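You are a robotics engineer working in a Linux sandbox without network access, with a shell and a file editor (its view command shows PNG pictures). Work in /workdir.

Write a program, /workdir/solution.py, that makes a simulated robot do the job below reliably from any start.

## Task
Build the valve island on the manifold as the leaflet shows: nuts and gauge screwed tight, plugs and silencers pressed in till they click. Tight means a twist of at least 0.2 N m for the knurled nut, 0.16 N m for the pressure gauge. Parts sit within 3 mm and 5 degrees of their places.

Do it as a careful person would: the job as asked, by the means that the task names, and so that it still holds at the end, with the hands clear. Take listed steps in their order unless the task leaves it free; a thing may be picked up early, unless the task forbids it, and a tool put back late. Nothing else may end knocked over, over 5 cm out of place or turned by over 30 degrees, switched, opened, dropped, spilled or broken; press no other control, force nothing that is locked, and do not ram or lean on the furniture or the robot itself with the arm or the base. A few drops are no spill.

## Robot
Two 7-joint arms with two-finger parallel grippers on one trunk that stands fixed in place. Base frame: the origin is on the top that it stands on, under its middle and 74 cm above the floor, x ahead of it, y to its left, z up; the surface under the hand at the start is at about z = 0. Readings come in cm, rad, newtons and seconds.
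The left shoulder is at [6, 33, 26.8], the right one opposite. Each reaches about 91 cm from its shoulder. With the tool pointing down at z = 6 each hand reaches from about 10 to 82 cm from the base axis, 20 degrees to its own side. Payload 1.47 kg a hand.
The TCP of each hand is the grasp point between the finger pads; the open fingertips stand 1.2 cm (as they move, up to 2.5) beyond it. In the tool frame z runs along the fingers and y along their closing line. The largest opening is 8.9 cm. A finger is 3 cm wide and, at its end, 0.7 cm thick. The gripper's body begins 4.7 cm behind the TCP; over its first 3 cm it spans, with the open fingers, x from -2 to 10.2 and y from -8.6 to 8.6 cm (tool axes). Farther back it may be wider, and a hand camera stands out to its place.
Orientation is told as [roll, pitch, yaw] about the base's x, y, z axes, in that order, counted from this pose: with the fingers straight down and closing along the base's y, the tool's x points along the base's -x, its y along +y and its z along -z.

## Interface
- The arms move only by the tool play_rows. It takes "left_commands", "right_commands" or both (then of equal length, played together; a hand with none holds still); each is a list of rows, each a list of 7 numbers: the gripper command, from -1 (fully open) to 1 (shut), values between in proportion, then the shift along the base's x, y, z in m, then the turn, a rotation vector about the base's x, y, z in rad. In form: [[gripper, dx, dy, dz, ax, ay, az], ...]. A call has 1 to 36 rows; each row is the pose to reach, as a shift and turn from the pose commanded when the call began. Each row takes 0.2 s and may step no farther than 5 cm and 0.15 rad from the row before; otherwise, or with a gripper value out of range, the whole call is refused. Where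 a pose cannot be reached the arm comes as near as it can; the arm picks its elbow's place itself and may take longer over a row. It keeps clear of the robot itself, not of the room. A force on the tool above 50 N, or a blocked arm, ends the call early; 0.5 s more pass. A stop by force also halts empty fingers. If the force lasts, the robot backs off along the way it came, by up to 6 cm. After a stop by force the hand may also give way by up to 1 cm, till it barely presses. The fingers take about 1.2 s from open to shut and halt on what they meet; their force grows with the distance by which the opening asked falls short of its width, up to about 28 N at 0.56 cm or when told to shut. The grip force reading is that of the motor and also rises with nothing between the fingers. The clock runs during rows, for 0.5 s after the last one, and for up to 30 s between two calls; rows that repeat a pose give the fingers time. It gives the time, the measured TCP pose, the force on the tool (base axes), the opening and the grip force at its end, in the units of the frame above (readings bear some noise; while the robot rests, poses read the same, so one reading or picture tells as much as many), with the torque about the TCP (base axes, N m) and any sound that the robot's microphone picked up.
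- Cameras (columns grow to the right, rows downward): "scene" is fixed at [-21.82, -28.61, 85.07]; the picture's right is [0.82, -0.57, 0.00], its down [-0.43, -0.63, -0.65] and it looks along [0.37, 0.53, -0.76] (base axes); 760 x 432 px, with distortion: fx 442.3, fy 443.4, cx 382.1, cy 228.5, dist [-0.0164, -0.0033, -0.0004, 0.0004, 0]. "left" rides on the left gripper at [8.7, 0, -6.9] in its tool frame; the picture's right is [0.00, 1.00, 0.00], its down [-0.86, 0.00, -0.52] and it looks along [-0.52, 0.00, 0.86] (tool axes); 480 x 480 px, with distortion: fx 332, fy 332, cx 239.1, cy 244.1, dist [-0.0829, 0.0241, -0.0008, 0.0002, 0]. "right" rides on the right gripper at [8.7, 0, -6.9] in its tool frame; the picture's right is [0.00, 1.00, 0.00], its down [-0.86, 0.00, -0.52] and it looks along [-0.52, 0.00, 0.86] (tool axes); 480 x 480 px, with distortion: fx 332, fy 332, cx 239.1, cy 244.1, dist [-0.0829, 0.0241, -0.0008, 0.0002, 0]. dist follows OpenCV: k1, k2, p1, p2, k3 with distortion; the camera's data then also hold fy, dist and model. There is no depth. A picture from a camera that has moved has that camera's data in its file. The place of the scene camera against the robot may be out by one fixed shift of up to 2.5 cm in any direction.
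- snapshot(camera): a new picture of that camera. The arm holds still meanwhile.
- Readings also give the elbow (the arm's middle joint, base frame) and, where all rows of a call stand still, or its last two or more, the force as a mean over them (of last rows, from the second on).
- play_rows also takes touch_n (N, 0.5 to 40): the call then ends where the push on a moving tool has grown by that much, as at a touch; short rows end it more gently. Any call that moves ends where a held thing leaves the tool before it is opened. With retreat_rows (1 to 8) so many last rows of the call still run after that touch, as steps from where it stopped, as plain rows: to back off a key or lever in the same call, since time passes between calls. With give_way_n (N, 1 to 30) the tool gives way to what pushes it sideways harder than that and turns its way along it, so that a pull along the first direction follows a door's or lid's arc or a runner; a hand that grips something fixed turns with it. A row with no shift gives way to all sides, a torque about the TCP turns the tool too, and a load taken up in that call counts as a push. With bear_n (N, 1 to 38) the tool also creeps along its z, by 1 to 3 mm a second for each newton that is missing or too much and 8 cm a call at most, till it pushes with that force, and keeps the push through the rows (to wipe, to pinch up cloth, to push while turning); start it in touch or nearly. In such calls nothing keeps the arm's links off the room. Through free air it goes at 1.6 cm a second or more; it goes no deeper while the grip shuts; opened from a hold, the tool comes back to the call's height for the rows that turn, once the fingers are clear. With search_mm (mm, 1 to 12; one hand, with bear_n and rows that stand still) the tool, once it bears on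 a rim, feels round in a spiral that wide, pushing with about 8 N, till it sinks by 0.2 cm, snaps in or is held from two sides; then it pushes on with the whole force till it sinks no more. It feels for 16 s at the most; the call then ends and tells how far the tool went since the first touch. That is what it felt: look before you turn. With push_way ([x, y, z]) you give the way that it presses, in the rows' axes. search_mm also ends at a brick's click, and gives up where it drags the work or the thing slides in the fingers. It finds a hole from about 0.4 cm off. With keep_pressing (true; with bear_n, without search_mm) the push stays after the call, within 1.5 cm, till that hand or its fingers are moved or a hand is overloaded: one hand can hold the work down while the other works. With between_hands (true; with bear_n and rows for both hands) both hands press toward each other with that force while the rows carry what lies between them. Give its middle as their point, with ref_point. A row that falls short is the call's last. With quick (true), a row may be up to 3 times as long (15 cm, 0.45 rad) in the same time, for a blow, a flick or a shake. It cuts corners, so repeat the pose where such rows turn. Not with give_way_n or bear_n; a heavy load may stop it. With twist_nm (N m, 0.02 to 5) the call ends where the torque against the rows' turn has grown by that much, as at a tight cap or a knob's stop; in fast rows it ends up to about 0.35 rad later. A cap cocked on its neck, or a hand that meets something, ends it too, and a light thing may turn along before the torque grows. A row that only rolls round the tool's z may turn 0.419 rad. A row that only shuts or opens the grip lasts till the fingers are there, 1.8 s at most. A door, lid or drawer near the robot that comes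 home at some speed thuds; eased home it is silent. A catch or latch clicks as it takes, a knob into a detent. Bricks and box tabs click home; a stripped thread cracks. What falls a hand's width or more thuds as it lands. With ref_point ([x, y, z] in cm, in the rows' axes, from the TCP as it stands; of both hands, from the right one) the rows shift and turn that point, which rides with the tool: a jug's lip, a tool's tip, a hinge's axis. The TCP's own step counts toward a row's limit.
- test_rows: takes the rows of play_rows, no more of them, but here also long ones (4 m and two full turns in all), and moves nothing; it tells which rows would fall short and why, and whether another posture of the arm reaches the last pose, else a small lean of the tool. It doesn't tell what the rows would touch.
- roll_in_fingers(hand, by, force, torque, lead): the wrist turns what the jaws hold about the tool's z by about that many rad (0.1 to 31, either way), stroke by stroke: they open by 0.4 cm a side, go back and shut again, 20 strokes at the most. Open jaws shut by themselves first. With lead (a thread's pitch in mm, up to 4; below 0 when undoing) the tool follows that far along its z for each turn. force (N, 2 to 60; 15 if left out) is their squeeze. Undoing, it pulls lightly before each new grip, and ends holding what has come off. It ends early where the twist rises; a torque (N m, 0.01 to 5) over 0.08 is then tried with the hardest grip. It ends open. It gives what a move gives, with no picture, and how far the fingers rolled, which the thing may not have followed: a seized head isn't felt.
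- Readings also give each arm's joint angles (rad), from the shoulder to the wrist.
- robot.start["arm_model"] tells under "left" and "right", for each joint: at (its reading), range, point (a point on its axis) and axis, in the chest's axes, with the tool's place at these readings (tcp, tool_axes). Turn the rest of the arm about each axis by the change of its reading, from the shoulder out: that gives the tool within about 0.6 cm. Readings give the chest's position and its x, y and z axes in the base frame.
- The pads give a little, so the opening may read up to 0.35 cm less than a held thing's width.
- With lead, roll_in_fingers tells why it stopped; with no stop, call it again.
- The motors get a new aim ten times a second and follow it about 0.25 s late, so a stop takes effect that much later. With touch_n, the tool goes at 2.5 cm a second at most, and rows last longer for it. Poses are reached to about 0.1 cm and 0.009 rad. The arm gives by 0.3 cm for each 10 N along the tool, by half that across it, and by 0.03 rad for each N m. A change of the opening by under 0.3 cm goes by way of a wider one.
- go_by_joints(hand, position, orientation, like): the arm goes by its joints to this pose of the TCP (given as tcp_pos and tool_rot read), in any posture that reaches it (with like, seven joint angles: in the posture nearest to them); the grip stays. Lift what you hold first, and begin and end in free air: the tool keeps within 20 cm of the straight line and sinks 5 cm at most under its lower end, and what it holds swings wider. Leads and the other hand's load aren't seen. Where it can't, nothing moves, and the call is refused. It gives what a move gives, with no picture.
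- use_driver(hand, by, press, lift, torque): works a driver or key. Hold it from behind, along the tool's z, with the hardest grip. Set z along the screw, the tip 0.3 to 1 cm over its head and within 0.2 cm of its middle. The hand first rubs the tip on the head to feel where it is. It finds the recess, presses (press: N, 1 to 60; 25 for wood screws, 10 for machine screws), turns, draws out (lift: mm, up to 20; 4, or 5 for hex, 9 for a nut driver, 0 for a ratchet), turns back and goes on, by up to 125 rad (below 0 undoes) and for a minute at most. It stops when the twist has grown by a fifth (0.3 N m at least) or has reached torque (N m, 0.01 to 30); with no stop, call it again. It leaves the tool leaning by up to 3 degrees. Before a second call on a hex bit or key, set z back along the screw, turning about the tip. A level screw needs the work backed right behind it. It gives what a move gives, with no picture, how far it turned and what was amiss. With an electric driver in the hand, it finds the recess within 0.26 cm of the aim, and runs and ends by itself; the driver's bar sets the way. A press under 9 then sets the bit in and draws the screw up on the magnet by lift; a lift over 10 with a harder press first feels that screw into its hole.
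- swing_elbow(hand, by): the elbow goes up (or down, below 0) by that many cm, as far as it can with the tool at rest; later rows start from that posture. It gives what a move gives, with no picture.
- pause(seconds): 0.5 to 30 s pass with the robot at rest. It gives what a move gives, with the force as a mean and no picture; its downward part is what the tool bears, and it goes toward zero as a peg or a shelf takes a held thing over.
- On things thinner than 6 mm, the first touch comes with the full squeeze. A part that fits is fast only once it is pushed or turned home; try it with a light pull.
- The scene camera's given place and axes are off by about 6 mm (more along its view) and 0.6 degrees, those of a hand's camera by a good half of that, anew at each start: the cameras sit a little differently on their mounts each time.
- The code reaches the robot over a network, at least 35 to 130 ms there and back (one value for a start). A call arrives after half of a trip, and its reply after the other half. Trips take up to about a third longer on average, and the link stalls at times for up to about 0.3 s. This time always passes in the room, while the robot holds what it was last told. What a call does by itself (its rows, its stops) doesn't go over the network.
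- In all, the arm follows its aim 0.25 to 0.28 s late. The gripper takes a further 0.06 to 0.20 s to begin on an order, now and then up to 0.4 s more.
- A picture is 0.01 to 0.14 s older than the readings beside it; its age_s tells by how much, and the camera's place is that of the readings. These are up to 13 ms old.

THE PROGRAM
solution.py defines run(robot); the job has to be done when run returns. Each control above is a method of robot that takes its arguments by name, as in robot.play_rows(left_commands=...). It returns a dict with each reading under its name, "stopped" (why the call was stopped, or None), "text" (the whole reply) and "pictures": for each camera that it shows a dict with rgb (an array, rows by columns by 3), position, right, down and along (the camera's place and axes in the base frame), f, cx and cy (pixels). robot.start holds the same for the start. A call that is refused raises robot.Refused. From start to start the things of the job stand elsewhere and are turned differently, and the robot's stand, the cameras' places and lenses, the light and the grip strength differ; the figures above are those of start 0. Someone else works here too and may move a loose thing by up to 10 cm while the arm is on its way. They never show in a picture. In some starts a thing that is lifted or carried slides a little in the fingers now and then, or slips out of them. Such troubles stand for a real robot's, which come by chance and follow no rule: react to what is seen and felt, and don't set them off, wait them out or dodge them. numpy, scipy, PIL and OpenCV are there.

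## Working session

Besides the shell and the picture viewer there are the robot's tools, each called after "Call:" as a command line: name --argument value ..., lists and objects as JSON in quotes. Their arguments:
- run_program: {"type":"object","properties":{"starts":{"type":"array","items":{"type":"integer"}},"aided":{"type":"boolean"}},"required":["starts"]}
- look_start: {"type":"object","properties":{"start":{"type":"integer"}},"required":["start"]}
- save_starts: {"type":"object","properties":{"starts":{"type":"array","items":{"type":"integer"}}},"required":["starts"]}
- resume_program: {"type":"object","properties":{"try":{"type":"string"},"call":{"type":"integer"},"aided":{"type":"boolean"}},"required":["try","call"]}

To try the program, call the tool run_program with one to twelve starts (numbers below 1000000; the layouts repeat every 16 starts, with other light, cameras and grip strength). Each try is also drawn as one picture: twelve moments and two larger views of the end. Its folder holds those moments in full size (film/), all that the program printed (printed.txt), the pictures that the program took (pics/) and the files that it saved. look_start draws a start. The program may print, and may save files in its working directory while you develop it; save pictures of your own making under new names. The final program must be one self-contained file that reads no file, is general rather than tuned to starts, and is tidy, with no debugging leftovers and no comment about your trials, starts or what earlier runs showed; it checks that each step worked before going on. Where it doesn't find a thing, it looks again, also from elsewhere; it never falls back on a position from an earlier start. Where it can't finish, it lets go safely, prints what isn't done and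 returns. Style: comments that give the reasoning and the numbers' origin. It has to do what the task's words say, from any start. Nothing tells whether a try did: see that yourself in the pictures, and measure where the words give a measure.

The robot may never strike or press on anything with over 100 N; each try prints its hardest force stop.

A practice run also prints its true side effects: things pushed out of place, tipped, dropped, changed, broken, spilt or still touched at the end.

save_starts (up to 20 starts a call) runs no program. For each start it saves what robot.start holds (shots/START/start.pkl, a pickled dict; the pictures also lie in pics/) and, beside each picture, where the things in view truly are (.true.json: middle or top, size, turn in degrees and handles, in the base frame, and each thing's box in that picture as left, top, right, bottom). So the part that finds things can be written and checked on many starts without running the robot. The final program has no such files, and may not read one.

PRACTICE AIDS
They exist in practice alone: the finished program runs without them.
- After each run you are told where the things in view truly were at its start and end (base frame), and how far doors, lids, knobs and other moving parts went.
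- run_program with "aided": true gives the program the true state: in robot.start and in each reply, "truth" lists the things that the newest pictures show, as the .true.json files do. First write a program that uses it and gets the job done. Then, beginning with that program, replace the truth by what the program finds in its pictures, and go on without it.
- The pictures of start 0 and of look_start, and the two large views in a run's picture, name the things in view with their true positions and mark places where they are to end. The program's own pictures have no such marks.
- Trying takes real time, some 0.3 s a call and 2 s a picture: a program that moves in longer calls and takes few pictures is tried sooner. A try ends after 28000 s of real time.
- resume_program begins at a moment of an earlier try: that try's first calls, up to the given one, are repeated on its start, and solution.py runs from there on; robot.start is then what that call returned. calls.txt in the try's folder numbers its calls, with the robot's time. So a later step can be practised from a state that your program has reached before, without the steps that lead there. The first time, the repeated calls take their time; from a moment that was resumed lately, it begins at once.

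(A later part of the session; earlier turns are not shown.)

```bash
cd /workdir; ls runs/028_start14 | head -20; awk '$1+0>=1000 && $1+0<=1400' runs/028_start14/log.txt | cut -c1-220 | head -90
```

```text
calls.txt
film
film.png
log.txt
p000_over.pkl
p001_over.pkl
p002_over.pkl
p003_over.pkl
p004_over.pkl
p005_over.pkl
p006_over.pkl
p007_over.pkl
p008_cal.pkl
p009_cal.pkl
p010_cal.pkl
p011_cal.pkl
p012_cal.pkl
p013_cal.pkl
p014_cal.pkl
p015_cal.pkl
1011.3      l go dq 0.02 [38.57, 55.85, 7.64] err [ 0.03 -0.06  0.01] F [-0.2, -0.1, -0.9] Tz 0.01 op 3.97 0.10 q3,7 0.02 -2.73  
1011.3    picture 81 left hover
1011.3    seen True sharp 17 TRUTH off [ 0.05 -0.06  0.02] dyaw 87.7 tilt 90.0/90
1011.3    plan coil [45.75 54.44  1.42] tilt 90 sharp 17 RESTAGE left cost 23.5 w2.8 2.1 at [41.26 55.33  3.45] lean 45 open 4.0 q [-0.91 -0.1   0.    2.72  1.43  0.69  0.79] | 4.5 at [10.   73.97  8.37] lean 45 open 3.5
1011.3    plan coil [45.75 54.44  1.42] tilt 90 sharp 17 RESTAGE left cost 23.5 w2.8 2.1 at [41.26 55.33  3.45] lean 45 open 4.0 q [-0.91 -0.1   0.    2.72  1.43  0.69  0.79] | 4.5 at [10.   73.97  8.37] lean 45 open 3.5
1029.0      l go dq 0.03 [36.4, 56.31, 9.63] err [-0.01  0.    0.03] F [0.0, 0.5, 0.0] Tz -0.01 op 3.97 0.20 q3,7 0.03 0.78  
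1029.0    picture 82 left hover
1029.0    seen True sharp 16 TRUTH off [-0.   -0.04  0.02] dyaw 87.4 tilt 90.0/90
1029.0    plan coil [45.7  54.46  1.42] tilt 90 sharp 16 RESTAGE left cost 20.9 w2.8 2.0 at [44.89 54.63  3.18] lean 45 open 4.0 q [-0.8  -0.04  0.    2.65  1.53  0.64  0.79] | 3.4 at [11.24 74.75  4.61] lean 45 open 3.5
1029.0    plan coil [45.7  54.46  1.42] tilt 90 sharp 16 RESTAGE left cost 20.9 w2.8 2.0 at [44.89 54.63  3.18] lean 45 open 4.0 q [-0.8  -0.04  0.    2.65  1.53  0.64  0.79] | 3.4 at [11.24 74.75  4.61] lean 45 open 3.5
1041.6      l go dq 0.08 [40.05, 55.62, 9.34] err [0.01 0.   0.01] F [0.0, 0.3, 0.7] Tz -0.04 op 3.97 0.00 q3,7 0.08 0.78  
1041.6    picture 83 left hover
1041.6    seen True sharp 19 TRUTH off [-0.01 -0.04  0.02] dyaw 87.4 tilt 90.0/90
1041.6    plan coil [45.69 54.46  1.42] tilt 90 sharp 19 RESTAGE left cost 20.9 w2.8 1.9 at [44.88 54.62  3.18] lean 45 open 4.0 q [-0.8  -0.04  0.    2.65  1.53  0.64  0.79] | 3.4 at [11.24 74.75  4.61] lean 45 open 3.5
1047.7      l rows1  [40.04, 55.61, 9.34] err [ 0.   -0.01  0.01] F [-0.6, 0.6, 0.0] Tz 0.01 op 3.97 0.00 q3,7 0.08 0.78  
1051.3      l rows15 {'touch_n': 6} [44.89, 54.64, 4.39] err [0.01 0.02 0.01] F [0.9, 0.2, -0.5] Tz 0.01 op 3.97 0.00 q3,7 0.13 0.58  
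1052.7      l rows4 {'touch_n': 6} [44.88, 54.67, 3.17] err [-0.    0.05 -0.01] F [-0.2, -0.3, -0.4] Tz 0.01 op 3.97 0.00 q3,7 0.06 0.53  
1053.6      l rows2  [44.93, 54.59, 3.21] err [0.04 0.   0.02] F [0.8, 0.5, 0.2] Tz 0.02 op 3.97 0.00 q3,7 0.07 0.56  
1054.6      l rows2  [44.88, 54.59, 3.19] err [ 0.03 -0.02  0.02] F [0.2, -1.0, -0.1] Tz -0.02 op 3.97 0.00 q3,7 0.06 0.54  
1055.6      l rows2  [44.88, 54.72, 3.19] err [0.02 0.09 0.03] F [0.2, -0.5, 0.5] Tz 0.00 op 3.97 0.00 q3,7 0.06 0.54  
1057.1      l rows2  [44.88, 54.71, 3.18] err [0.02 0.08 0.02] F [0.0, -0.6, 0.3] Tz 0.00 op 2.79 28.30 q3,7 0.06 0.54  
1057.1    picture 84 left grip
1057.1    gripped coil support 0.61 [0.03 0.02 0.01] [-0.   -0.01 -0.  ] TRUTH off [-0.09  0.05  0.02] dyaw -179.9 tilt 90.3/90
1058.2      l rows2  [44.87, 54.58, 4.37] err [ 0.01 -0.05 -0.01] F [-0.3, -0.3, -1.1] Tz 0.00 op 2.79 27.40 q3,7 0.07 0.58  
1059.3      l rows3  [40.03, 55.67, 9.34] err [-0.01  0.05  0.01] F [-0.1, -0.5, -1.1] Tz -0.02 op 2.79 27.90 q3,7 -0.01 0.79  
1059.3    plan coil [45.69 54.46  1.42] tilt 90 sharp 19 RESTAGE left cost 16.8 w2.8 3.4 at [11.24 74.75  4.64] lean 45 open 3.5 q [-1.04 -0.06  0.    2.63 -1.23  0.81  2.32]
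1064.1      l go dq 0.00 [40.03, 55.75, 14.38] err [ 0.01 -0.01 -0.01] F [-0.3, -0.3, -0.6] Tz 0.02 op 2.79 27.80 q3,7 -0.01 1.02  
1065.7      l go dq 0.04 [32.2, 56.01, 9.67] err [ 0.01 -0.05  0.01] F [0.5, 0.4, -0.9] Tz 0.00 op 2.79 28.20 q3,7 0.03 1.41  
1067.1      l rows4  [33.26, 57.73, 11.17] err [0.1  0.06 0.01] F [-0.2, -0.2, 0.7] Tz -0.01 op 3.58 0.10 q3,7 0.01 1.43  
1067.1 DROP coil from [ 9.02 31.66  9.34] at [ 2.25 33.72 11.17]
1068.7      l rows2  [33.26, 57.72, 11.16] err [0.1  0.05 0.  ] F [-0.3, -0.2, 0.3] Tz -0.02 op 0.00 22.40 q3,7 0.01 1.43  
1068.7 TROUBLE the coil has slipped out of the fingers
1070.6      l go dq 0.01 [32.9, 60.1, 19.93] err [ 0.01 -0.03  0.05] F [0.2, 0.2, -0.4] Tz 0.03 op 0.00 22.90 q3,7 0.00 1.03  
1070.6    picture 85 left look
1070.6    new coil [31.01 56.81  1.42] 2] yaw -26.9 tilt 90.0 [3.76 1.   0.96] 11.48
1070.6    plan coil [31.01 56.81  1.42] tilt 90 sharp 11 RESTAGE left cost 22.0 w2.8 5.1 at [29.91 57.36  2.93] lean 60 open 4.0 q [-1.53  0.22  0.    2.5   0.97  1.26 -2.74] | 1.5 at [10.   77.51  5.01] lean 30 open 3.5
1082.6      l go dq 0.06 [24.5, 60.05, 7.65] err [-0.01 -0.05  0.02] F [0.0, 0.0, 0.1] Tz 0.00 op 0.00 22.80 q3,7 -0.06 -2.75  
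1084.1      l rows2  [24.5, 60.06, 7.65] err [-0.01 -0.04  0.02] F [-0.3, -0.2, -0.5] Tz -0.01 op 4.00 0.00 q3,7 -0.06 -2.75  
1084.1    picture 86 left hover
1084.1    seen True sharp 17 TRUTH off [-0.   -0.05  0.02] dyaw -101.8 tilt 90.0/90
1084.1    plan coil [31.   56.75  1.42] tilt 90 sharp 17 RESTAGE left cost 23.5 w2.8 2.1 at [26.91 58.8   3.45] lean 45 open 4.0 q [-1.47 -0.    0.    2.57  0.83  1.1   0.6 ] | 4.6 at [10.   73.97  8.37] lean 45 open 3.5
1084.1    plan coil [31.   56.75  1.42] tilt 90 sharp 17 RESTAGE left cost 23.5 w2.8 2.1 at [26.91 58.8   3.45] lean 45 open 4.0 q [-1.47 -0.    0.    2.57  0.83  1.1   0.6 ] | 4.6 at [10.   73.97  8.37] lean 45 open 3.5
1099.5      l go dq 0.19 [22.52, 60.99, 9.59] err [ 0.03 -0.04 -0.01] F [0.0, -0.5, -1.1] Tz -0.01 op 4.00 0.10 q3,7 -0.19 0.61  
1099.5    picture 87 left hover
1099.5    seen True sharp 16 TRUTH off [-0.08  0.    0.02] dyaw -102.0 tilt 90.0/90
1099.5    plan coil [30.92 56.8   1.42] tilt 90 sharp 16 RESTAGE left cost 24.6 w2.8 4.9 at [29.83 57.35  2.93] lean 60 open 4.0 q [-1.54  0.22  0.    2.5   0.97  1.26 -2.74] | 4.2 at [18.   64.49  5.01] lean 30 open 3.5
1099.5    plan coil [30.92 56.8   1.42] tilt 90 sharp 16 RESTAGE left cost 24.6 w2.8 4.9 at [29.83 57.35  2.93] lean 60 open 4.0 q [-1.54  0.22  0.    2.5   0.97  1.26 -2.74] | 4.2 at [18.   64.49  5.01] lean 30 open 3.5
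1115.1      l go dq 0.06 [24.45, 60.09, 7.68] err [ 0.02 -0.02  0.05] F [-0.7, -0.7, 0.3] Tz 0.00 op 4.00 0.10 q3,7 -0.06 -2.75  
1115.1    picture 88 left hover
1115.1    seen True sharp 17 TRUTH off [ 0.01 -0.07  0.02] dyaw -101.7 tilt 90.0/90
1115.1    plan coil [31.01 56.73  1.42] tilt 90 sharp 17 RESTAGE left cost 23.5 w2.8 2.1 at [26.92 58.78  3.45] lean 45 open 4.0 q [-1.47 -0.    0.    2.57  0.83  1.1   0.6 ] | 4.6 at [10.   73.97  8.37] lean 45 open 3.5
1115.1    plan coil [31.01 56.73  1.42] tilt 90 sharp 17 RESTAGE left cost 23.5 w2.8 2.1 at [26.92 58.78  3.45] lean 45 open 4.0 q [-1.47 -0.    0.    2.57  0.83  1.1   0.6 ] | 4.6 at [10.   73.97  8.37] lean 45 open 3.5
1129.7      l go dq 0.19 [22.5, 60.97, 9.62] err [-0.   -0.04  0.02] F [0.5, -0.2, -0.3] Tz -0.02 op 4.00 0.00 q3,7 -0.19 0.60  
1129.7    picture 89 left hover
1129.7    seen True sharp 16 TRUTH off [-0.08 -0.01  0.02] dyaw -102.0 tilt 90.0/90
1129.7    plan coil [30.92 56.79  1.42] tilt 90 sharp 16 RESTAGE left cost 24.6 w2.8 4.9 at [29.83 57.34  2.93] lean 60 open 4.0 q [-1.54  0.22  0.    2.5   0.97  1.26 -2.74] | 4.2 at [18.   64.49  5.01] lean 30 open 3.5
1129.7    plan coil [30.92 56.79  1.42] tilt 90 sharp 16 RESTAGE left cost 24.6 w2.8 4.9 at [29.83 57.34  2.93] lean 60 open 4.0 q [-1.54  0.22  0.    2.5   0.97  1.26 -2.74] | 4.2 at [18.   64.49  5.01] lean 30 open 3.5
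1143.1      l go dq 0.07 [24.46, 60.1, 7.64] err [0.03 0.   0.01] F [0.3, 1.0, 0.4] Tz 0.03 op 4.00 0.20 q3,7 -0.07 -2.75  
1143.1    picture 90 left hover
1143.1    seen True sharp 17 TRUTH off [-0.05 -0.08  0.02] dyaw -101.9 tilt 90.0/90
1143.1    plan coil [30.95 56.72  1.42] tilt 90 sharp 17 RESTAGE left cost 23.5 w2.8 2.1 at [26.87 58.79  3.45] lean 45 open 4.0 q [-1.48 -0.    0.    2.57  0.83  1.1   0.6 ] | 4.6 at [10.   73.97  8.37] lean 45 open 3.5
1143.1    plan coil [30.95 56.72  1.42] tilt 90 sharp 17 RESTAGE left cost 23.5 w2.8 2.1 at [26.87 58.79  3.45] lean 45 open 4.0 q [-1.48 -0.    0.    2.57  0.83  1.1   0.6 ] | 4.6 at [10.   73.97  8.37] lean 45 open 3.5
1156.1      l go dq 0.13 [22.48, 61.0, 9.63] err [ 0.03 -0.03  0.03] F [-0.2, -1.5, 0.6] Tz -0.01 op 4.00 0.00 q3,7 -0.13 0.60  
1156.1    picture 91 left hover
1156.1    seen True sharp 16 TRUTH off [-0.14  0.02  0.02] dyaw -102.2 tilt 90.0/90
1156.1    plan coil [30.86 56.82  1.42] tilt 90 sharp 16 RESTAGE left cost 24.6 w2.8 4.9 at [29.77 57.37  2.93] lean 60 open 4.0 q [-1.54  0.23  0.    2.5   0.97  1.26 -2.74] | 4.2 at [18.   64.49  5.01] lean 30 open 3.5
1156.1    plan coil [30.86 56.82  1.42] tilt 90 sharp 16 RESTAGE left cost 24.6 w2.8 4.9 at [29.77 57.37  2.93] lean 60 open 4.0 q [-1.54  0.23  0.    2.5   0.97  1.26 -2.74] | 4.2 at [18.   64.49  5.01] lean 30 open 3.5
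1170.0      l go dq 0.01 [24.39, 60.09, 7.66] err [ 0.01 -0.05  0.03] F [0.1, 0.5, 0.4] Tz 0.00 op 4.00 0.10 q3,7 -0.01 -2.75  
1170.0    picture 92 left hover
1170.0    seen True sharp 17 TRUTH off [ 0.01 -0.07  0.02] dyaw -101.9 tilt 90.0/90
1170.0    plan coil [31.01 56.73  1.42] tilt 90 sharp 17 RESTAGE left cost 23.6 w2.8 2.1 at [26.92 58.8   3.45] lean 45 open 4.0 q [-1.47 -0.    0.    2.57  0.83  1.1   0.6 ] | 4.6 at [10.   73.97  8.37] lean 45 open 3.5
1170.0    plan coil [31.01 56.73  1.42] tilt 90 sharp 17 RESTAGE left cost 23.6 w2.8 2.1 at [26.92 58.8   3.45] lean 45 open 4.0 q [-1.47 -0.    0.    2.57  0.83  1.1   0.6 ] | 4.6 at [10.   73.97  8.37] lean 45 open 3.5
1183.6      l go dq 0.14 [22.48, 61.05, 9.6] err [-0.03  0.02  0.  ] F [-0.8, -0.2, 0.3] Tz -0.01 op 4.00 0.00 q3,7 -0.14 0.60  
1183.6    picture 93 left hover
1183.6    seen True sharp 16 TRUTH off [-0.08 -0.    0.02] dyaw -102.0 tilt 90.0/90
1183.6    plan coil [30.92 56.8   1.42] tilt 90 sharp 16 RESTAGE left cost 24.6 w2.8 4.9 at [29.83 57.35  2.93] lean 60 open 4.0 q [-1.53  0.22  0.    2.5   0.97  1.26 -2.74] | 4.2 at [18.   64.49  5.01] lean 30 open 3.5
1183.6    plan coil [30.92 56.8   1.42] tilt 90 sharp 16 RESTAGE left cost 24.6 w2.8 4.9 at [29.83 57.35  2.93] lean 60 open 4.0 q [-1.53  0.22  0.    2.5   0.97  1.26 -2.74] | 4.2 at [18.   64.49  5.01] lean 30 open 3.5
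1196.9      l go dq 0.00 [24.46, 60.08, 7.67] err [ 0.03 -0.02  0.04] F [-0.1, 0.0, 1.1] Tz -0.02 op 4.00 0.10 q3,7 0.00 -2.74  
1196.9    picture 94 left hover
1196.9    seen True sharp 17 TRUTH off [ 0.02 -0.06  0.02] dyaw -101.8 tilt 90.0/90
1196.9    plan coil [31.02 56.74  1.42] tilt 90 sharp 17 RESTAGE left cost 23.6 w2.8 2.1 at [26.94 58.8   3.45] lean 45 open 4.0 q [-1.47 -0.    0.    2.57  0.83  1.1   0.6 ] | 4.6 at [10.   73.97  8.37] lean 45 open 3.5
1196.9    plan coil [31.02 56.74  1.42] tilt 90 sharp 17 RESTAGE left cost 23.6 w2.8 2.1 at [26.94 58.8   3.45] lean 45 open 4.0 q [-1.47 -0.    0.    2.57  0.83  1.1   0.6 ] | 4.6 at [10.   73.97  8.37] lean 45 open 3.5
1211.8      l go dq 0.13 [22.58, 61.02, 9.63] err [ 0.06 -0.01  0.03] F [-0.2, 0.2, 0.2] Tz -0.03 op 4.00 0.00 q3,7 -0.13 0.60  
1211.8    picture 95 left hover
1211.8    seen True sharp 16 TRUTH off [-0.08 -0.02  0.02] dyaw -102.0 tilt 90.0/90
1211.8    plan coil [30.92 56.78  1.42] tilt 90 sharp 16 RESTAGE left cost 24.6 w2.8 4.9 at [29.83 57.33  2.93] lean 60 open 4.0 q [-1.53  0.22  0.    2.5   0.97  1.26 -2.74] | 4.2 at [18.   64.49  5.01] lean 30 open 3.5
1211.8    plan coil [30.92 56.78  1.42] tilt 90 sharp 16 RESTAGE left cost 24.6 w2.8 4.9 at [29.83 57.33  2.93] lean 60 open 4.0 q [-1.53  0.22  0.    2.5   0.97  1.26 -2.74] | 4.2 at [18.   64.49  5.01] lean 30 open 3.5
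1226.8      l go dq 0.01 [24.46, 60.11, 7.65] err [0.03 0.03 0.02] F [0.1, 1.1, -0.4] Tz 0.03 op 4.00 0.10 q3,7 -0.01 -2.74  
1226.8    picture 96 left hover
1226.8    seen True sharp 17 TRUTH off [ 0.01 -0.05  0.02] dyaw -101.8 tilt 90.0/90
```

```bash
cd /workdir; cat dev/src/70_grasps.py
```

```text
# --------------------------------------------------------------------------------------
# Choosing a hand, a grasp and the arm's posture. Costs are in points: a plain grasp from
# above in the open has about 1, and one that is only just possible about 10.
# --------------------------------------------------------------------------------------
class Faces:
    """Two opposite sides of a part that the pads can hold, and the patch that both offer."""

    def __init__(self, middle, axis, width, patch, cost=0.0, best=0.0):
        self.pose = shift(middle) @ {"x": turn(Z, math.pi / 2), "y": np.eye(4),
                                     "z": turn(X, math.pi / 2)}[axis]
        self.width, self.half, self.cost = width, np.array(patch) / 2, cost
        self.best = best * X  # where on the patch the grip does most good


# Long parts are held between their middle and their hole. The other pairs of faces serve to
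# right a part that lies on its side.
VALVE_FACES = [Faces((0, 0, 1.49), "y", 2.56, (8.36, 2.98), best=1.0),
               *(Faces((x, 0, 1.49), "z", 2.98, (2.2, 2.56), cost=1) for x in (-2.8, 3.0))]
FACES = {
    BLUE_VALVE: VALVE_FACES, GOLD_VALVE: VALVE_FACES,
    COIL: [Faces((0, 0, 1.38), "y", 2.79, (7.58, 2.75), best=0.9),
           Faces((0, 0, 1.38), "z", 2.75, (7.58, 2.79), cost=1)],
    PLUG: [Faces((0, 0, 1.98), "y", 2.2, (2.4, 2.39)),
           Faces((-0.535, 0, 2.0), "x", 3.47, (1.2, 1.2), cost=2),
           Faces((0, 0, 1.585), "z", 3.17, (0.75, 1.15), cost=2)],
    NUT: [Faces((0, 0, 1.1), "y", 2.5, (0, 1.0))],
    SILENCER: [Faces((0, 0, 2.8), "y", 1.6, (0, 2.8))],
    GAUGE: [Faces((0, 0, 2.9), "y", 4.2, (0, 1.7))],
}


def plane_grid(half, counts):
    x, z = np.meshgrid(*(np.linspace(-h, h, n) for h, n in zip(half, counts)))
    return np.column_stack([x.ravel(), np.zeros(x.size), z.ravel()])


class Grasps:
    """Ways of holding a part: the tool's poses in its frame, with their faces and costs.

    Grasps of one group differ a little in where the pads lie, and not in how the tool is turned.
    """

    def __init__(self, tools, faces, costs, groups, leeway=0.1):
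        self.tools, self.faces = np.array(tools), np.array(faces)
        self.leeway = leeway  # clearance to spare for a grasp that comes out a little different
        self.costs, self.groups = np.array(costs, float), np.array(groups)
        self.widths = np.array([pair.width for pair in faces])


@functools.lru_cache(maxsize=None)
def grasps_for(kind):
    """Grasps from all round each pair of faces, rated by how much of them the pads cover."""
    rows, groups, body = [], itertools.count(1, 3), kind.solid(np.eye(4), 0.3)
    for faces in FACES[kind]:
        patch = plane_grid(faces.half, (25, 15))
        tips = plane_grid(faces.half + (0.9, 0.2), (11 if faces.half[0] else 7, 13))
        most = min(1.0, 2.7 / max(2 * faces.half[0], 0.1))
        balls = hand_balls(faces.width + 1.2)
        palm = balls[balls[:, 2] < -2]
        for angle, side in itertools.product(np.arange(24) * math.pi / 12, (0, math.pi)):
            tool = turn(Y, angle) @ FINGERS_DOWN @ turn(Z, side)
            across, _, along = np.moveaxis((patch - tips[:, None]) @ tool[:3, :3], -1, 0)
            # A pad is 3 cm wide and 4 cm long; its rim doesn't count.
            covered = (np.abs(across) < 1.35) & (along < 0) & (along > -3.2)
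            share = np.minimum(covered.mean(1) / most, 1)
            weights = covered / np.maximum(covered.sum(1, keepdims=True), 1)
            costs = (faces.cost + 2.5 * (1 - share) + 0.5 * np.abs((weights * across).sum(1))
                     + 0.25 * np.linalg.norm(weights @ patch - faces.best, axis=1))
            tools = faces.pose @ shift(tips) @ tool @ shift(-fingertip(faces.width) * Z)
            good = (share > 0.28) & (clearance(apply(tools, palm[:, :3]), palm[:, 3], [body]) > 0)
            third = np.clip(np.round((tips - faces.best)[:, 0] / 4.5), -1, 1)  # of a long part
            group = next(groups) + third.astype(int)
            rows += [(tools[i], faces, costs[i], group[i]) for i in np.flatnonzero(good)]
    return Grasps(*zip(*rows))


def same_poses(kind, pose):
    """The poses that a part may be taken to have: a round one can be held at any spin."""
    count = 1 if not kind.round else 16 if abs(pose[2, 2]) > 0.99 else 2
    return pose @ turn(Z, np.arange(count) * math.tau / count)


# A way of getting at a part: its pose, the tool's poses from the part out to where it hovers,
# the joint angles there, and how far the fingers stand open.
Access = collections.namedtuple("Access", "cost place way joints opening")


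class Site:
    """Where a part is taken or left: the poses that it may have there, and the hand's way out,
    which rises straight up and then draws back along the fingers."""

    def __init__(self, places, rise, back, margins=(0.8, 0.5), lean_cost=0.5):
        self.places, self.rise, self.back = places, rise, back
        self.margins = margins  # by how much the fingers stand wider than the part, best first
        self.lean_cost = lean_cost

    def ways(self, tools):
        risen = shift(self.rise * Z) @ tools
        return np.array([tools] + [risen @ shift(-part * self.back * Z) for part in (0, 0.5, 1)])

    def admits(self, grasps, most_lean):
        """At which places each grasp has its pads side by side, leans little enough, and leaves
        the hand above the table. This is quick, and rules out most of them."""
        rows = self.places[:, 2] @ grasps.tools  # the tool's axes and origin, upward
        fit = (-rows[..., 2] > math.cos(most_lean)) & (np.abs(rows[..., 1]) < 0.45)
        for width in set(grasps.widths):
            some, balls = fit & (grasps.widths == width)[:, None], hand_balls(width)
            lowest = (rows[some][:, :3] @ balls[:, :3].T - balls[:, 3]).min(1)
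            fit[some] = rows[some][:, 3] + lowest > 0
        return fit

    def tightness(self, grasps, chosen, admitted, solids):
        """Cost and opening for the chosen grasps at each place, as far as the hand alone goes."""
        tools, widths, fit = grasps.tools[chosen], grasps.widths[chosen], admitted[chosen]
        costs, openings = np.full(fit.shape, np.inf), np.zeros(fit.shape)
        for width, (rank, margin) in itertools.product(set(widths), enumerate(self.margins)):
            row, place = np.nonzero(fit & (widths == width)[:, None] & np.isinf(costs))
            ways = self.ways(self.places[place] @ tools[row])
            slack = way_slack(ways, width, width + margin, solids, grasps.leeway)
            row, place, slack = (values[slack > grasps.leeway] for values in (row, place, slack))
            costs[row, place] = 0.7 * rank + 1.2 * np.maximum(0.5 - slack, 0)
            openings[row, place] = width + margin
        return costs, openings

    def accesses(self, hand, kind, grasps, chosen, admitted, solids):
        """The hand's best access for each of the chosen grasps that has one."""
        tightness, openings = self.tightness(grasps, chosen, admitted, solids)
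        row, place = np.nonzero(np.isfinite(tightness))
        index = chosen[row]
        ways = self.ways(self.places[place] @ grasps.tools[index])
        (costs, joints), leans = arm_costs(hand, ways), lean_of(ways[0])
        costs += tightness[row, place] + 2 * leans ** 2 + self.lean_cost * (leans > 0.1)
        found, load = {}, kind.balls
        for i in np.argsort(costs)[:np.isfinite(costs).sum()]:
            if index[i] not in found:
                carried = apply(ways[2:, i] @ inverse(grasps.tools[index[i]]), load[:, :3])
                if clearance(carried, load[:, 3], solids).min() > 0:
                    found[index[i]] = Access(costs[i], self.places[place[i]], ways[:, i], joints[i],
                                             openings[row[i], place[i]])
        return found


def way_slack(ways, width, opening, solids, needed):
    """Least clearance of the hand along each of some ways, shut on a width or open."""
    balls = np.vstack([hand_balls(width), hand_balls(opening)])
    tips = balls[:, 2] > fingertip(opening) - 0.5
    slack = np.full(ways.shape[1], AMPLE)
    # Most ways fail at the fingertips, so those are tried first.
    checks = ([(ways[0], balls[tips], solids)]
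              + [(tools, hand_balls(opening), solids + COLUMNS) for tools in ways]
              + [(tools, hand_balls(FULL_OPENING), GUARDED) for tools in ways])
    for tools, some, against in checks:
        alive = np.flatnonzero(slack > needed)
        centres = apply(tools[alive], some[:, :3])
        slack[alive] = np.minimum(slack[alive], clearance(centres, some[:, 3], against))
    return slack


def strain(joints):
    """Cost of a posture to work in. The robot swings the elbow once the last joint is beyond
    1.7 rad; the arm is soft when stretched; a straight wrist has to whirl."""
    elbow, wrist, roll = joints[..., 3], np.abs(joints[..., 5]), np.abs(joints[..., 6])
    return (cramp(joints) + 1.5 * np.maximum(roll - 1.7, 0) + 4 * np.maximum(1.2 - elbow, 0)
            + 10 * np.maximum(0.35 - wrist, 0))


def arm_costs(hand, ways, postures=POSTURES):
    """Cost of the arm's best posture for each of some ways, and its joint angles at their ends."""
    other_arm = hand.other.arm.solids(hand.other.parking_place())
    solids, balls = hand.cell.room.solids() + other_arm, hand_balls(FULL_OPENING)
    costs, ends = np.full(ways.shape[1], np.inf), np.zeros((ways.shape[1], 7))
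    apart = np.min([clearance(apply(tools, balls[:, :3]), balls[:, 3], other_arm)
                    for tools in ways], 0)
    for posture in postures:
        base = 2 * abs(posture[0]) + 1.5 * posture[1]
        index = np.flatnonzero((costs > base) & (apart > 0))
        joints, worst = None, np.zeros(len(index))
        for tools in ways:
            if not len(index):
                break
            last = joints
            joints, valid = hand.arm.solve(tools[index], posture, seed=last)
            if last is not None:
                valid &= np.abs(joints - last).max(1) < 0.9
            index, joints, worst = index[valid], joints[valid], worst[valid]
            if len(index):
                slack = hand.arm.clearance(joints, solids)
                worst = np.maximum(worst, strain(joints) + 0.5 * (AMPLE - slack))
                index, joints, worst = (values[slack > 0.3] for values in (index, joints, worst))
        if len(index):
            total = (base + worst + 0.3 * (AMPLE - apart[index])
                     + 0.25 * effort(joints - hand.joints) + hand.reluctance(joints))
            better = total < costs[index]
            costs[index[better]], ends[index[better]] = total[better], joints[better]
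    return costs, ends


# A hand with its access to each of one or two sites, by the same grasp.
Plan = collections.namedtuple("Plan", "cost hand faces accesses")
NO_PLAN = Plan(np.inf, None, None, None)


def shortlist(grasps, sites, admitted, solids, limit):
    """Of each group the grasp that does best at all the sites, as far as the hand alone goes.
    The cheap ones are tried first, which mostly rules out the rest."""
    bounds, best = np.full(grasps.groups.max() + 1, limit), {}
    left = np.flatnonzero(np.all([fit.any(1) for fit in admitted], 0))
    left = left[np.lexsort((grasps.costs[left], grasps.groups[left]))]
    ranks = np.arange(len(left)) - np.searchsorted(grasps.groups[left], grasps.groups[left])
    for low, high in ((0, 3), (3, 12), (12, 40), (40, np.inf)):
        batch = left[(ranks >= low) & (ranks < high)]
        totals = grasps.costs[batch]
        for site, fit in sorted(zip(sites, admitted), key=lambda pair: len(pair[0].places)):
            hopeful = totals < bounds[grasps.groups[batch]]
            batch = batch[hopeful]
            totals = totals[hopeful] + site.tightness(grasps, batch, fit, solids)[0].min(1)
        for index, group, total in zip(batch, grasps.groups[batch], totals):
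            if total < bounds[group]:
                bounds[group], best[group] = total, index
    return np.array(list(best.values()), int)


def plan_grasp(hands, kind, grasps, sites, solids):
    """The best hand and grasp that serve at all these sites. Leaning ones are slow to go
    through, so they are only tried where no plain one does well."""
    best = NO_PLAN
    for most_lean, enough in ((0.1, 3.5), (0.6, 5.0), (1.6, np.inf)):
        admitted = [site.admits(grasps, most_lean) for site in sites]
        chosen = shortlist(grasps, sites, admitted, solids, best.cost)
        for hand in hands:
            left, found = chosen, []
            for site, fit in zip(sites, admitted):
                found.append(site.accesses(hand, kind, grasps, left, fit, solids))
                left = np.array(list(found[-1]), int)
            for index in left:
                accesses = [by_grasp[index] for by_grasp in found]
                cost = grasps.costs[index] + sum(access.cost for access in accesses)
                if cost < best.cost:
                    best = Plan(cost, hand, grasps.faces[index], accesses)
        if best.cost < enough:
            break
    return best
```

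```bash
cd /workdir; cat dev/src/80_handling.py
```

```text
# --------------------------------------------------------------------------------------
# Taking parts and putting them in
# --------------------------------------------------------------------------------------
TIGHT = {NUT: 0.2, GAUGE: 0.16}  # N m, as the task says
CLICKS = (PLUG, SILENCER)


class Seat:
    """A part's place on the manifold.

    The part meets the rim of its hole or the top of its stud `depth` cm above that place, and is
    surely in once it has sunk by `entry` more: about half of what it sinks without force.
    """

    def __init__(self, name, kind, pose, depth, entry):
        self.name, self.kind, self.pose, self.depth, self.entry = name, kind, pose, depth, entry
        # A thread is best started with the tool upright, which can turn it at once.
        lean_cost = 2.0 if kind in TIGHT else 0.5
        self.site = Site(same_poses(kind, pose), depth + 0.7, 4.0, lean_cost=lean_cost)
        self.part = None  # what is in it,
        self.suspect = False  # whether working on that has gone wrong,
        self.fast = False  # whether it has been felt to be home, clicked or tight,
        self.done = False  # and whether it has then been found in its place


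def approach(hand, access):
    """Travels to where an access begins, with the fingers as it wants them."""
    hand.other.park()
    if hand.held is None:
        hand.grip(min(access.opening, hand.asked))
    if effort(hand.joints - access.joints) > 0.05:
        hand.travel(access.joints)
    if hand.held is None:
        hand.grip(access.opening)


def close_in(hand, access, pose, step, name):
    """Goes on by feel to a pose. An access that doesn't get there is shunned from then on."""
    if hand.line(pose, step=step, touch_n=6):
        hand.shunned.append(access.joints)
        raise Trouble(f"the hand was stopped on its way to the {name}")


def withdraw(hand, way):
    """Goes back out along a way, straight up at first."""
    rise = way[1][2, 3] - hand.aim[2, 3]
    if rise > 0.1:
        hand.nudge(rise * Z, step=min(0.4 * rise + 0.3, 1.5))
    if hand.line(way[-1]):
        raise Trouble("the hand stopped on its way out")


def fit_held(picture, shape, pose):
    """Fits a held part's edges with no more freedom than a grasp's and the camera's errors need.

    The camera lies between the planes of the pads, so the fingers hide nothing of the part.
    """
    across, closing, along = picture.tool[:3, :3].T
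    freedom = np.array([(*0.06 * across, 0, 0, 0), (*0.1 * closing, 0, 0, 0),
                        (*0.05 * along, 0, 0, 0),
                        (0, 0, 0, *0.01 * closing), (0, 0, 0, *0.01 * along)])
    return fit_edges(shape, pose, [picture], freedom, reaches=(4, 2.5, 1.5, 1.5))


def squared(hold, faces):
    """A hold with the faces drawn in between the pads and squared to them."""
    _, axis, _, middle = (hold @ faces.pose)[:3].T
    return shift(-middle[1] * Y) @ turn_about(middle, np.cross(axis, Y * np.sign(axis[1]))) @ hold


def take(hand, part, plan):
    """Grips a part, sees that it is between the fingers as planned, and lifts it."""
    access, faces = plan.accesses[0], plan.faces
    try:
        close_in(hand, access, access.way[1], 0.5, part.kind.name)
        close_in(hand, access, access.way[0], 0.3, part.kind.name)
        hand.settle(access.way[0])
        hand.grip(0.0)
        if not -0.4 < hand.opening - faces.width < 0.3:  # the pads give up to 0.35 cm
            raise Trouble(f"the fingers shut to {hand.opening:.1f} cm on the {part.kind.name}")
        hold = squared(inverse(hand.pose) @ access.place, faces)
        picture = hand.snapshot()
        if part.kind is NUT:  # only from this close are its two sides told apart for sure
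            hold = max((hold, hold @ turn_about(NUT_SHAPE.middle, math.pi * Y)),
                       key=lambda hold: fit_held(picture, NUT_SHAPE, hand.pose @ hold)[1])
        _, support = fit_held(picture, part.kind.shape, hand.pose @ hold)
        log('   gripped', part.kind.name, 'support %.2f' % support, *difference(inverse(hand.pose) @ _, hold), log_truth(part, picture, hand.pose @ hold))  #DBG
        # The same doubt three times over comes from the light rather than from the part.
        if support < 0.38 and hand.refusals < 2:
            hand.refusals += 1
            raise Trouble(f"the {part.kind.name} is not between the fingers as it should be")
        hand.held, hand.faces, hand.hold, hand.sure, hand.refusals = part, faces, hold, True, 0
        hand.cell.room.parts.remove(part)
        part.in_the_way = False
    except Trouble:
        hand.grip(access.opening)
        part.sharpness = min(part.sharpness, SHARP / 2)
        raise
    finally:
        withdraw(hand, access.way)


def let_go(hand, opening):
    """Opens the fingers and tells the room where the part is."""
    part, hand.held = hand.held, None
    part.pose = hand.pose @ hand.hold
    hand.cell.room.parts.append(part)
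    hand.grip(opening)
    return part


def follow_slip(hand):
    """Sees whether the held part has slid or tipped between the pads, and if so notes its hold.

    One picture hardly tells a shift along the line of sight, so slips count by how likely they
    are: weight pulls a part down and tips it about the pads, but doesn't push it aside.
    """
    picture, shape = hand.snapshot(), hand.held.kind.shape
    known, (_, closing, _, pads) = hand.pose @ hand.hold, hand.pose[:3].T
    drops, others = np.arange(-1, 7) * 0.25, np.arange(-3, 4) * 0.3  # in steps that a fit bridges
    slips = np.array(list(itertools.product(drops, others, others)))
    doubts = 0.08 + np.abs(slips) @ (0.03, 0.4, 0.12) + 0.1 * (slips[:, 0] < 0)
    found, best = known, fit_held(picture, shape, known)[1]
    log('   hold', hand.held.kind.name, 'support %.2f' % best, log_truth(hand.held, picture, known))  #DBG
    for doubt, (drop, aside, tip) in sorted(zip(doubts, slips), key=rating):
        if 0.85 - doubt < best:  # no picture bears out more of the edges than that
            break
        slid = shift(aside * np.cross(closing, Z) - drop * Z)
        tipped = turn_about(pads, tip / shape.radius * closing)
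        pose, support = fit_held(picture, shape, slid @ tipped @ known)
        if support - doubt > best and support > 0.5:
            found, best = pose, support - doubt
    if found is not known:
        hand.hold = squared(inverse(hand.pose) @ fit_held(picture, shape, found)[0], hand.faces)
        log('   SLIP', 'merit %.2f' % best, *difference(hand.pose @ hand.hold, known), log_truth(hand.held, picture, hand.pose @ hand.hold))  #DBG
    return found is not known


def set_down(hand, access):
    """Sets the held part on the open table, where whatever it touches first is the table."""
    try:
        if not hand.line(access.way[1], step=0.5, touch_n=6):
            hand.line(moved(access.way[0], -0.8 * Z), step=0.12, touch_n=2.5)
        part = let_go(hand, access.opening)
        part.pose = moved(part.pose, (access.place - part.pose)[2, 3] * Z)
        part.sharpness = SHARP / 2  # it may have settled or tipped, so it needs a new look
        part.moves += 1
    finally:
        withdraw(hand, access.way)


def pushers(corners):
    """Poses of the shut hand 0.7 cm behind a thing on the level z = 0 that is to go along x.
    Yields each with a cost and a group, as for grasps."""
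    balls, top = hand_balls(0.0), corners[:, 2].max()
    turns = itertools.product(np.arange(8) * math.pi / 4, np.arange(-5, 6) * 0.26)
    for group, (yaw, lean) in enumerate(turns):
        tool = tool_pose((0, 0, 0), 0, lean, yaw) @ shift(-fingertip(0.0) * Z)
        centres = apply(tool, balls[:, :3])
        fronts, lows = centres[:, 0] + balls[:, 3], centres[:, 2] - balls[:, 3]
        for height, aside in itertools.product((0.4, 0.4 * top, top - 0.6), (0, 0.7, -0.7)):
            lift = height - lows.min()
            back = corners[:, 0].min() - 0.7 - fronts[lows + lift < top].max()
            # A finger's broad back keeps a part straighter than its edge does.
            cost = abs(aside) + height + 2 * abs(math.cos(yaw))
            yield shift((back, aside, lift)) @ tool, cost, group


def plan_shove(cell, part):
    """How to push a part toward the open with the shut fingers. That is planned like a grasp of
    nothing behind it, which has to serve before, during and after the push."""
    room, outline = cell.room, apply(part.pose, part.kind.shape.points[::3])
    solids, level = room.solids([part]), outline[:, 2].min()
    standing = [solid for solid in solids + COLUMNS if solid.high[2] > level + 0.4]
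    # It may go along or across itself, or along an edge that it lies against.
    lengthwise = max(part.pose[:2, :3].T, key=lambda axis: round(np.linalg.norm(axis), 1))
    bearings = [*math.atan2(*lengthwise[::-1]) + np.arange(4) * math.pi / 2,
                *yaw_of(room.manifold) + np.arange(16) * math.pi / 8]
    pushes = []
    for length, bearing in itertools.product((8, 5, 3), bearings):
        here = flat(*part.middle[:2], level, bearing)
        track = outline + np.arange(length)[:, None, None] * here[:3, 0]
        free = clearance(track, np.zeros(len(outline)), standing)
        if free.min() > min(free[0], 0) - 0.1 and room.on_table(track[-1], 4).all():
            pushes.append((2 * (AMPLE - free[-1]) + 8 - length, length, here))
    best, nothing = NO_PLAN, Faces((0, 0, 0), "y", 0.0, (0, 0))
    for cost, length, here in sorted(pushes, key=rating):
        if cost + 5 < best.cost:  # the hand's own cost at three sites is hardly ever less than 5
            tools, costs, groups = zip(*pushers(apply(inverse(here), outline)))
            grasps = Grasps(tools, [nothing] * len(tools), np.add(costs, cost), groups)
            sites = [Site((here @ shift(way * X))[None], 3.5, 4.0, margins=(0.0,))
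                     for way in (0, length / 2, length)]
            best = min(best, plan_grasp(cell.hands, part.kind, grasps, sites, solids), key=rating)
    return best


def shove(part, plan):
    """Pushes a part as planned, till something holds it up at the latest."""
    hand, (begin, _, end) = plan.hand, plan.accesses
    approach(hand, begin)
    way = begin.way
    try:
        close_in(hand, begin, way[1], 0.5, part.kind.name)
        close_in(hand, begin, way[0], 0.3, part.kind.name)
        hand.line(end.way[0], step=0.5, touch_n=8)
        by = (hand.aim - way[0])[:3, 3] * (1, 1, 0)
        hand.nudge(-0.8 * unit(by))
        way = shift(by - 0.8 * unit(by)) @ way
        part.pose, part.sharpness = moved(part.pose, by - unit(by)), 0.0
    finally:
        withdraw(hand, way)


class Insertion:
    """Putting the held part into its seat, by feel."""

    def __init__(self, hand, seat, access):
        self.hand, self.seat, self.access = hand, seat, access
        self.clicked = False

    @property
    def height(self):
        """How far the part stands above its place, if it has not slid in the fingers."""
        return (self.hand.pose @ self.hand.hold)[2, 3] - self.seat.pose[2, 3]

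    def listen(self):
        self.clicked |= bool(re.search(r"heard:.*(snap|click)", self.hand.cell.reply["text"]))
        log('      height', self.height, 'clicked' if self.clicked else '')  #DBG

    def sink(self, to, force, step=0.12):
        """Lowers the part to a height, or till it bears. The robot stops 0.25 s late, which at
        0.12 cm a row adds some 4 N. Returns whether it bore."""
        stopped = self.hand.nudge((to - self.height) * Z, step=step, touch_n=force)
        self.listen()
        return bool(stopped)

    def search(self):
        """Has the robot feel round with the part, and push it in as far as it will go."""
        # A part that comes free on its stud runs down at a speed that grows with the force, so
        # those get the least. A plug gets enough to pass its catch.
        hand, force = self.hand, 16 if self.seat.kind is PLUG else 8 if self.seat.depth > 4 else 10
        still = [(0.0, hand.aim)] * 2
        found = hand.play(still, bear_n=force, search_mm=4, push_way=[0, 0, -1])
        self.listen()
        if not found:  # the spiral has ended anywhere, and may be pushing the part aside
            hand.play(still * 3, give_way_n=2)
            hand.aim = hand.pose

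    def run(self):
        hand, seat = self.hand, self.seat
        try:
            self.find_entry()
            if seat.kind in TIGHT:
                self.start_thread()
            else:
                seat.fast = self.click() if seat.kind in CLICKS else self.slide()
            seat.part = let_go(hand, self.access.opening)
            seat.part.pose, seat.part.fitted = seat.pose, True
        except Trouble:
            hand.sure = False
            raise
        finally:
            withdraw(hand, self.access.way)

    def find_entry(self):
        """Studs and holes have 0.05 cm of play, so a part often lands on their chamfer and needs
        a search. That reaches 0.4 cm; more tries lie along the pads, where a part may slide.

        A part that hangs lower than thought meets the rim early, so the first touch counts.
        """
        hand, seat = self.hand, self.seat
        home, rim = self.access.place @ inverse(hand.hold), seat.depth
        for offset in (0, 0.4, -0.4):
            above = moved(home, offset * unit(np.cross(home[:3, 1], Z)) + (rim + 0.45) * Z)
            if not hand.line(above, step=0.5, touch_n=6):
                hand.settle(above)
                self.sink(seat.depth - seat.entry - 0.4, 4)
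            rim = max(rim, self.height)
            if rim > seat.depth + 1.0:
                hand.shunned.append(self.access.joints)
                raise Trouble(f"something is in the way over the place of the {seat.name}")
            if self.height > seat.depth - seat.entry:
                self.search()
            if self.height < rim - seat.entry:
                return
            hand.nudge((rim + 0.45 - self.height) * Z)
        raise Trouble(f"the {seat.name} finds no way in")

    def slide(self):
        """Down the stud, where a search frees a part that binds, and onto the pin that holds the
        part straight."""
        hand = self.hand
        stud = apply(self.seat.pose, self.seat.kind.shape.prisms[1].base)
        for _ in range(2):
            if self.height > 1.1 and self.sink(1.0, 8, step=0.5):
                self.search()
        for yaw in (0, 0, 0.025, -0.05, 0.075, -0.1, 0.05):  # half a degree is 0.04 cm at the pin
            if yaw:
                hand.line(shift(0.2 * Z) @ turn_about(stud, yaw * Z) @ hand.aim, step=0.2)
            bore = self.sink(-0.5, 10, step=0.15)
            if self.height < 0.15:
                return bore and self.height > -0.2
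            # The stud, which guides the part by now, is to have its way with the tool.
            hand.line(moved(hand.aim, (hand.pose - hand.aim)[:3, 3] * (1, 1, 0)))
        if self.height > 0.9:
            raise Trouble(f"the {self.seat.name} sticks {self.height:.1f} cm above its place")
        return False

    def click(self):
        """Pushes the part past its catch, which takes up to 15 N; the pads slip at about 20 N."""
        if not self.clicked or self.height > 0.13:
            self.sink(-0.6, 15)
        if abs(self.height) > 0.15:  # on its catch it stands 0.33 cm too high, or more
            return False
        if not self.clicked:  # a click may go unheard: a light pull tells
            resists = bool(self.hand.nudge(0.5 * Z, step=0.07, touch_n=3))
            self.clicked = resists and self.height < 0.2
            self.sink(-0.3, 5)
        return self.clicked

    def start_thread(self):
        """Turns the part under a light push, as far as there is room, before it is let go."""
        hand, axis = self.hand, self.seat.pose[:3, 3]
        angles = np.arange(1, 13) * 0.125  # up to a quarter turn, in steps that a row may take
        poses = np.array([turn_about(axis, -angle * Z) @ hand.aim for angle in angles])
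        joints, solids, count = hand.joints, hand.surroundings(), 0
        balls = hand_balls(self.access.opening)
        for pose in poses:
            (joints,), (valid,) = hand.arm.solve(pose[None], seed=joints)
            slack = hand.slack(joints[None], solids, balls)[0]
            if not valid or abs(joints[6]) > 2.6 or slack < 0.1:
                break
            count += 1
        if count:
            hand.play([(0.0, moved(pose, -0.1 * Z)) for pose in poses[:count]], twist_nm=0.2)
            turned = turn_about(axis, difference(hand.aim, self.access.way[0])[1] * Z)
            self.access = self.access._replace(way=turned @ self.access.way)


def plan_upright(cell, seat, point, width, opening, spans):
    """A hand, and its access with the fingers straight down to a point in a seat's frame, from
    which it can roll clockwise by one of these numbers of sixteenths of half a turn."""
    rolls = turn(Z, -np.arange(32) * math.pi / 16)
    tools = seat.pose @ shift(point) @ rolls @ FINGERS_DOWN @ shift(-fingertip(width) * Z)
    ways = Site(None, 3.5, 1.5).ways(tools)
    slack = way_slack(ways, width, opening, cell.room.solids([seat.part]), 0.05)
    best = (np.inf, None, None, 0)
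    for hand, posture in itertools.product(cell.hands, POSTURES):
        costs, joints = arm_costs(hand, ways, [posture])
        costs = np.where(slack > 0.05, costs + 1.2 * np.maximum(0.5 - slack, 0), np.inf)
        for begin, span in itertools.product(range(32), spans):
            index = (begin + np.arange(span + 1)) % 32
            cost = costs[index].max() + (24 / span if span else 0)  # short strokes take longer
            if cost < best[0] and np.abs(np.diff(joints[index], axis=0)).max(initial=0) < 0.5:
                access = Access(cost, seat.pose, ways[:, begin], joints[begin], opening)
                best = (cost, hand, access, span)
    if best[1] is None:
        raise Trouble(f"no hand gets at the {seat.name} from above")
    log('   upright', best[1].name, 'cost', best[0], 'span', best[3], best[2].joints)  #DBG
    return best[1:]


def press(cell, seat):
    """Presses on a seat's part with the shut fingertips, hard enough for a catch if it has one.
    Returns by how much its top then stands too high."""
    # Valves and coils are pressed over the pin that they sit on, clear of their stud.
    shape = seat.kind.shape
    point = (-1.7, 0, shape.prisms[0].length) if shape.long else (0, 0, shape.corners[:, 2].max())
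    hand, access, _ = plan_upright(cell, seat, point, 0.0, 0.0, [0])
    approach(hand, access)
    try:
        if not hand.line(moved(access.way[0], 1.7 * Z), step=0.5, touch_n=6):
            hand.settle(hand.aim)
            force = 4 if seat.kind in TIGHT else 20
            hand.line(moved(access.way[0], -1.2 * Z), step=0.15, touch_n=force)
        log('   pressed', seat.name, hand.pose[2, 3] - access.way[0][2, 3])  #DBG
        return hand.pose[2, 3] - access.way[0][2, 3]
    finally:
        withdraw(hand, access.way)


class Screwing:
    """Running a nut or the gauge down its thread, stroke by stroke, and tightening it."""

    def __init__(self, cell, seat):
        self.seat, self.tight, self.width = seat, TIGHT[seat.kind], FACES[seat.kind][0].width
        # The pads are long enough to cover the part all the way down its thread.
        tips = (0, 0, 0.45 if seat.kind is NUT else 1.9)
        self.hand, self.access, span = plan_upright(
            cell, seat, tips, self.width, self.width + 0.9, (16, 12, 8, 6, 4))
        self.stroke = 0.985 * span * math.pi / 16  # just short of half a turn at the most
        self.angle = self.turned = 0.0

    def poses(self, to, step):
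        """The tool's poses from here to an angle of the stroke. Going forward it sinks a little
        faster than the thread's 0.02 cm a rad, so as to keep a light push on it."""
        angles = np.linspace(self.angle, to, math.ceil(abs(to - self.angle) / step) + 1)
        return [moved(self.centre, -0.03 * angle * Z, -angle * Z) for angle in (*angles[1:], to)]

    def turn(self, to, step, **options):
        """Turns the part on to an angle of the stroke. Returns whether that was cut short."""
        stopped = self.hand.play([(0.0, pose) for pose in self.poses(to, step)], **options)
        if stopped:
            halfway = moved(self.centre, spin=-self.stroke / 2 * Z)
            to = self.stroke / 2 - difference(self.hand.aim, halfway)[1][2]
        self.angle, self.turned = to, self.turned + to - self.angle
        return bool(stopped)

    def regrip(self):
        """Opens, rolls back to the stroke's beginning and shuts."""
        hand = self.hand
        back = [(self.access.opening, pose) for pose in [hand.aim] * 2 + self.poses(0.0, 0.4)]
        if hand.play(back * bool(self.angle) + [(0.0, self.centre)] * 2):
            raise Trouble(f"the fingers met something round the {self.seat.name}")
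        self.angle = 0.0
        if abs(hand.opening - self.width) > 0.4:
            raise Trouble(f"the fingers shut to {hand.opening:.1f} cm on the {self.seat.name}")

    def tighten(self):
        """Turns on in small steps and reads the twist at rest. Returns the most that it held for
        two steps; that is all the pads can give once they ride over the nut's corners, which they
        do every eighth of a turn."""
        twists, most = [], 0.0
        while most < 1.5 * self.tight and len(twists) < 22:
            if self.angle > self.stroke - 0.05:
                self.regrip()
            self.turn(self.angle + 0.05, 0.06)
            twists.append(self.hand.reading("torque")[2])
            most = max(most, np.mean(twists[-2:]) if len(twists) > 1 else 0)
        log('   twists', np.array(twists), 'most', most, 'turned', self.turned)  #DBG
        return most

    def run(self):
        """Returns True once the part is tight, or False if the arm has to come anew first."""
        hand, access = self.hand, self.access
        approach(hand, access)
        self.seat.suspect = True
        try:
            close_in(hand, access, access.way[0], 0.5, self.seat.name)
            hand.settle(access.way[0])
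            self.centre = hand.aim
            # The threads take 41 and 25 rad. The gauge's wide drum doesn't slip in the pads, so
            # it is turned slowly enough for a stop to come in time.
            while self.turned < 60:
                self.regrip()
                if self.turned and abs(hand.joints[2] - access.joints[2]) > 0.6:
                    return False  # the robot has let the elbow wander
                if self.turn(self.stroke, 0.4 if self.seat.kind is NUT else 0.22, twist_nm=0.13):
                    if self.tighten() > 1.1 * self.tight:  # a tenth for the reading's noise
                        return True
            raise Trouble(f"the {self.seat.name} turns without getting tight")
        finally:
            hand.grip(access.opening)
            way = access.way.copy()
            way[:, :3, :3] = hand.aim[:3, :3]
            withdraw(hand, way)
```

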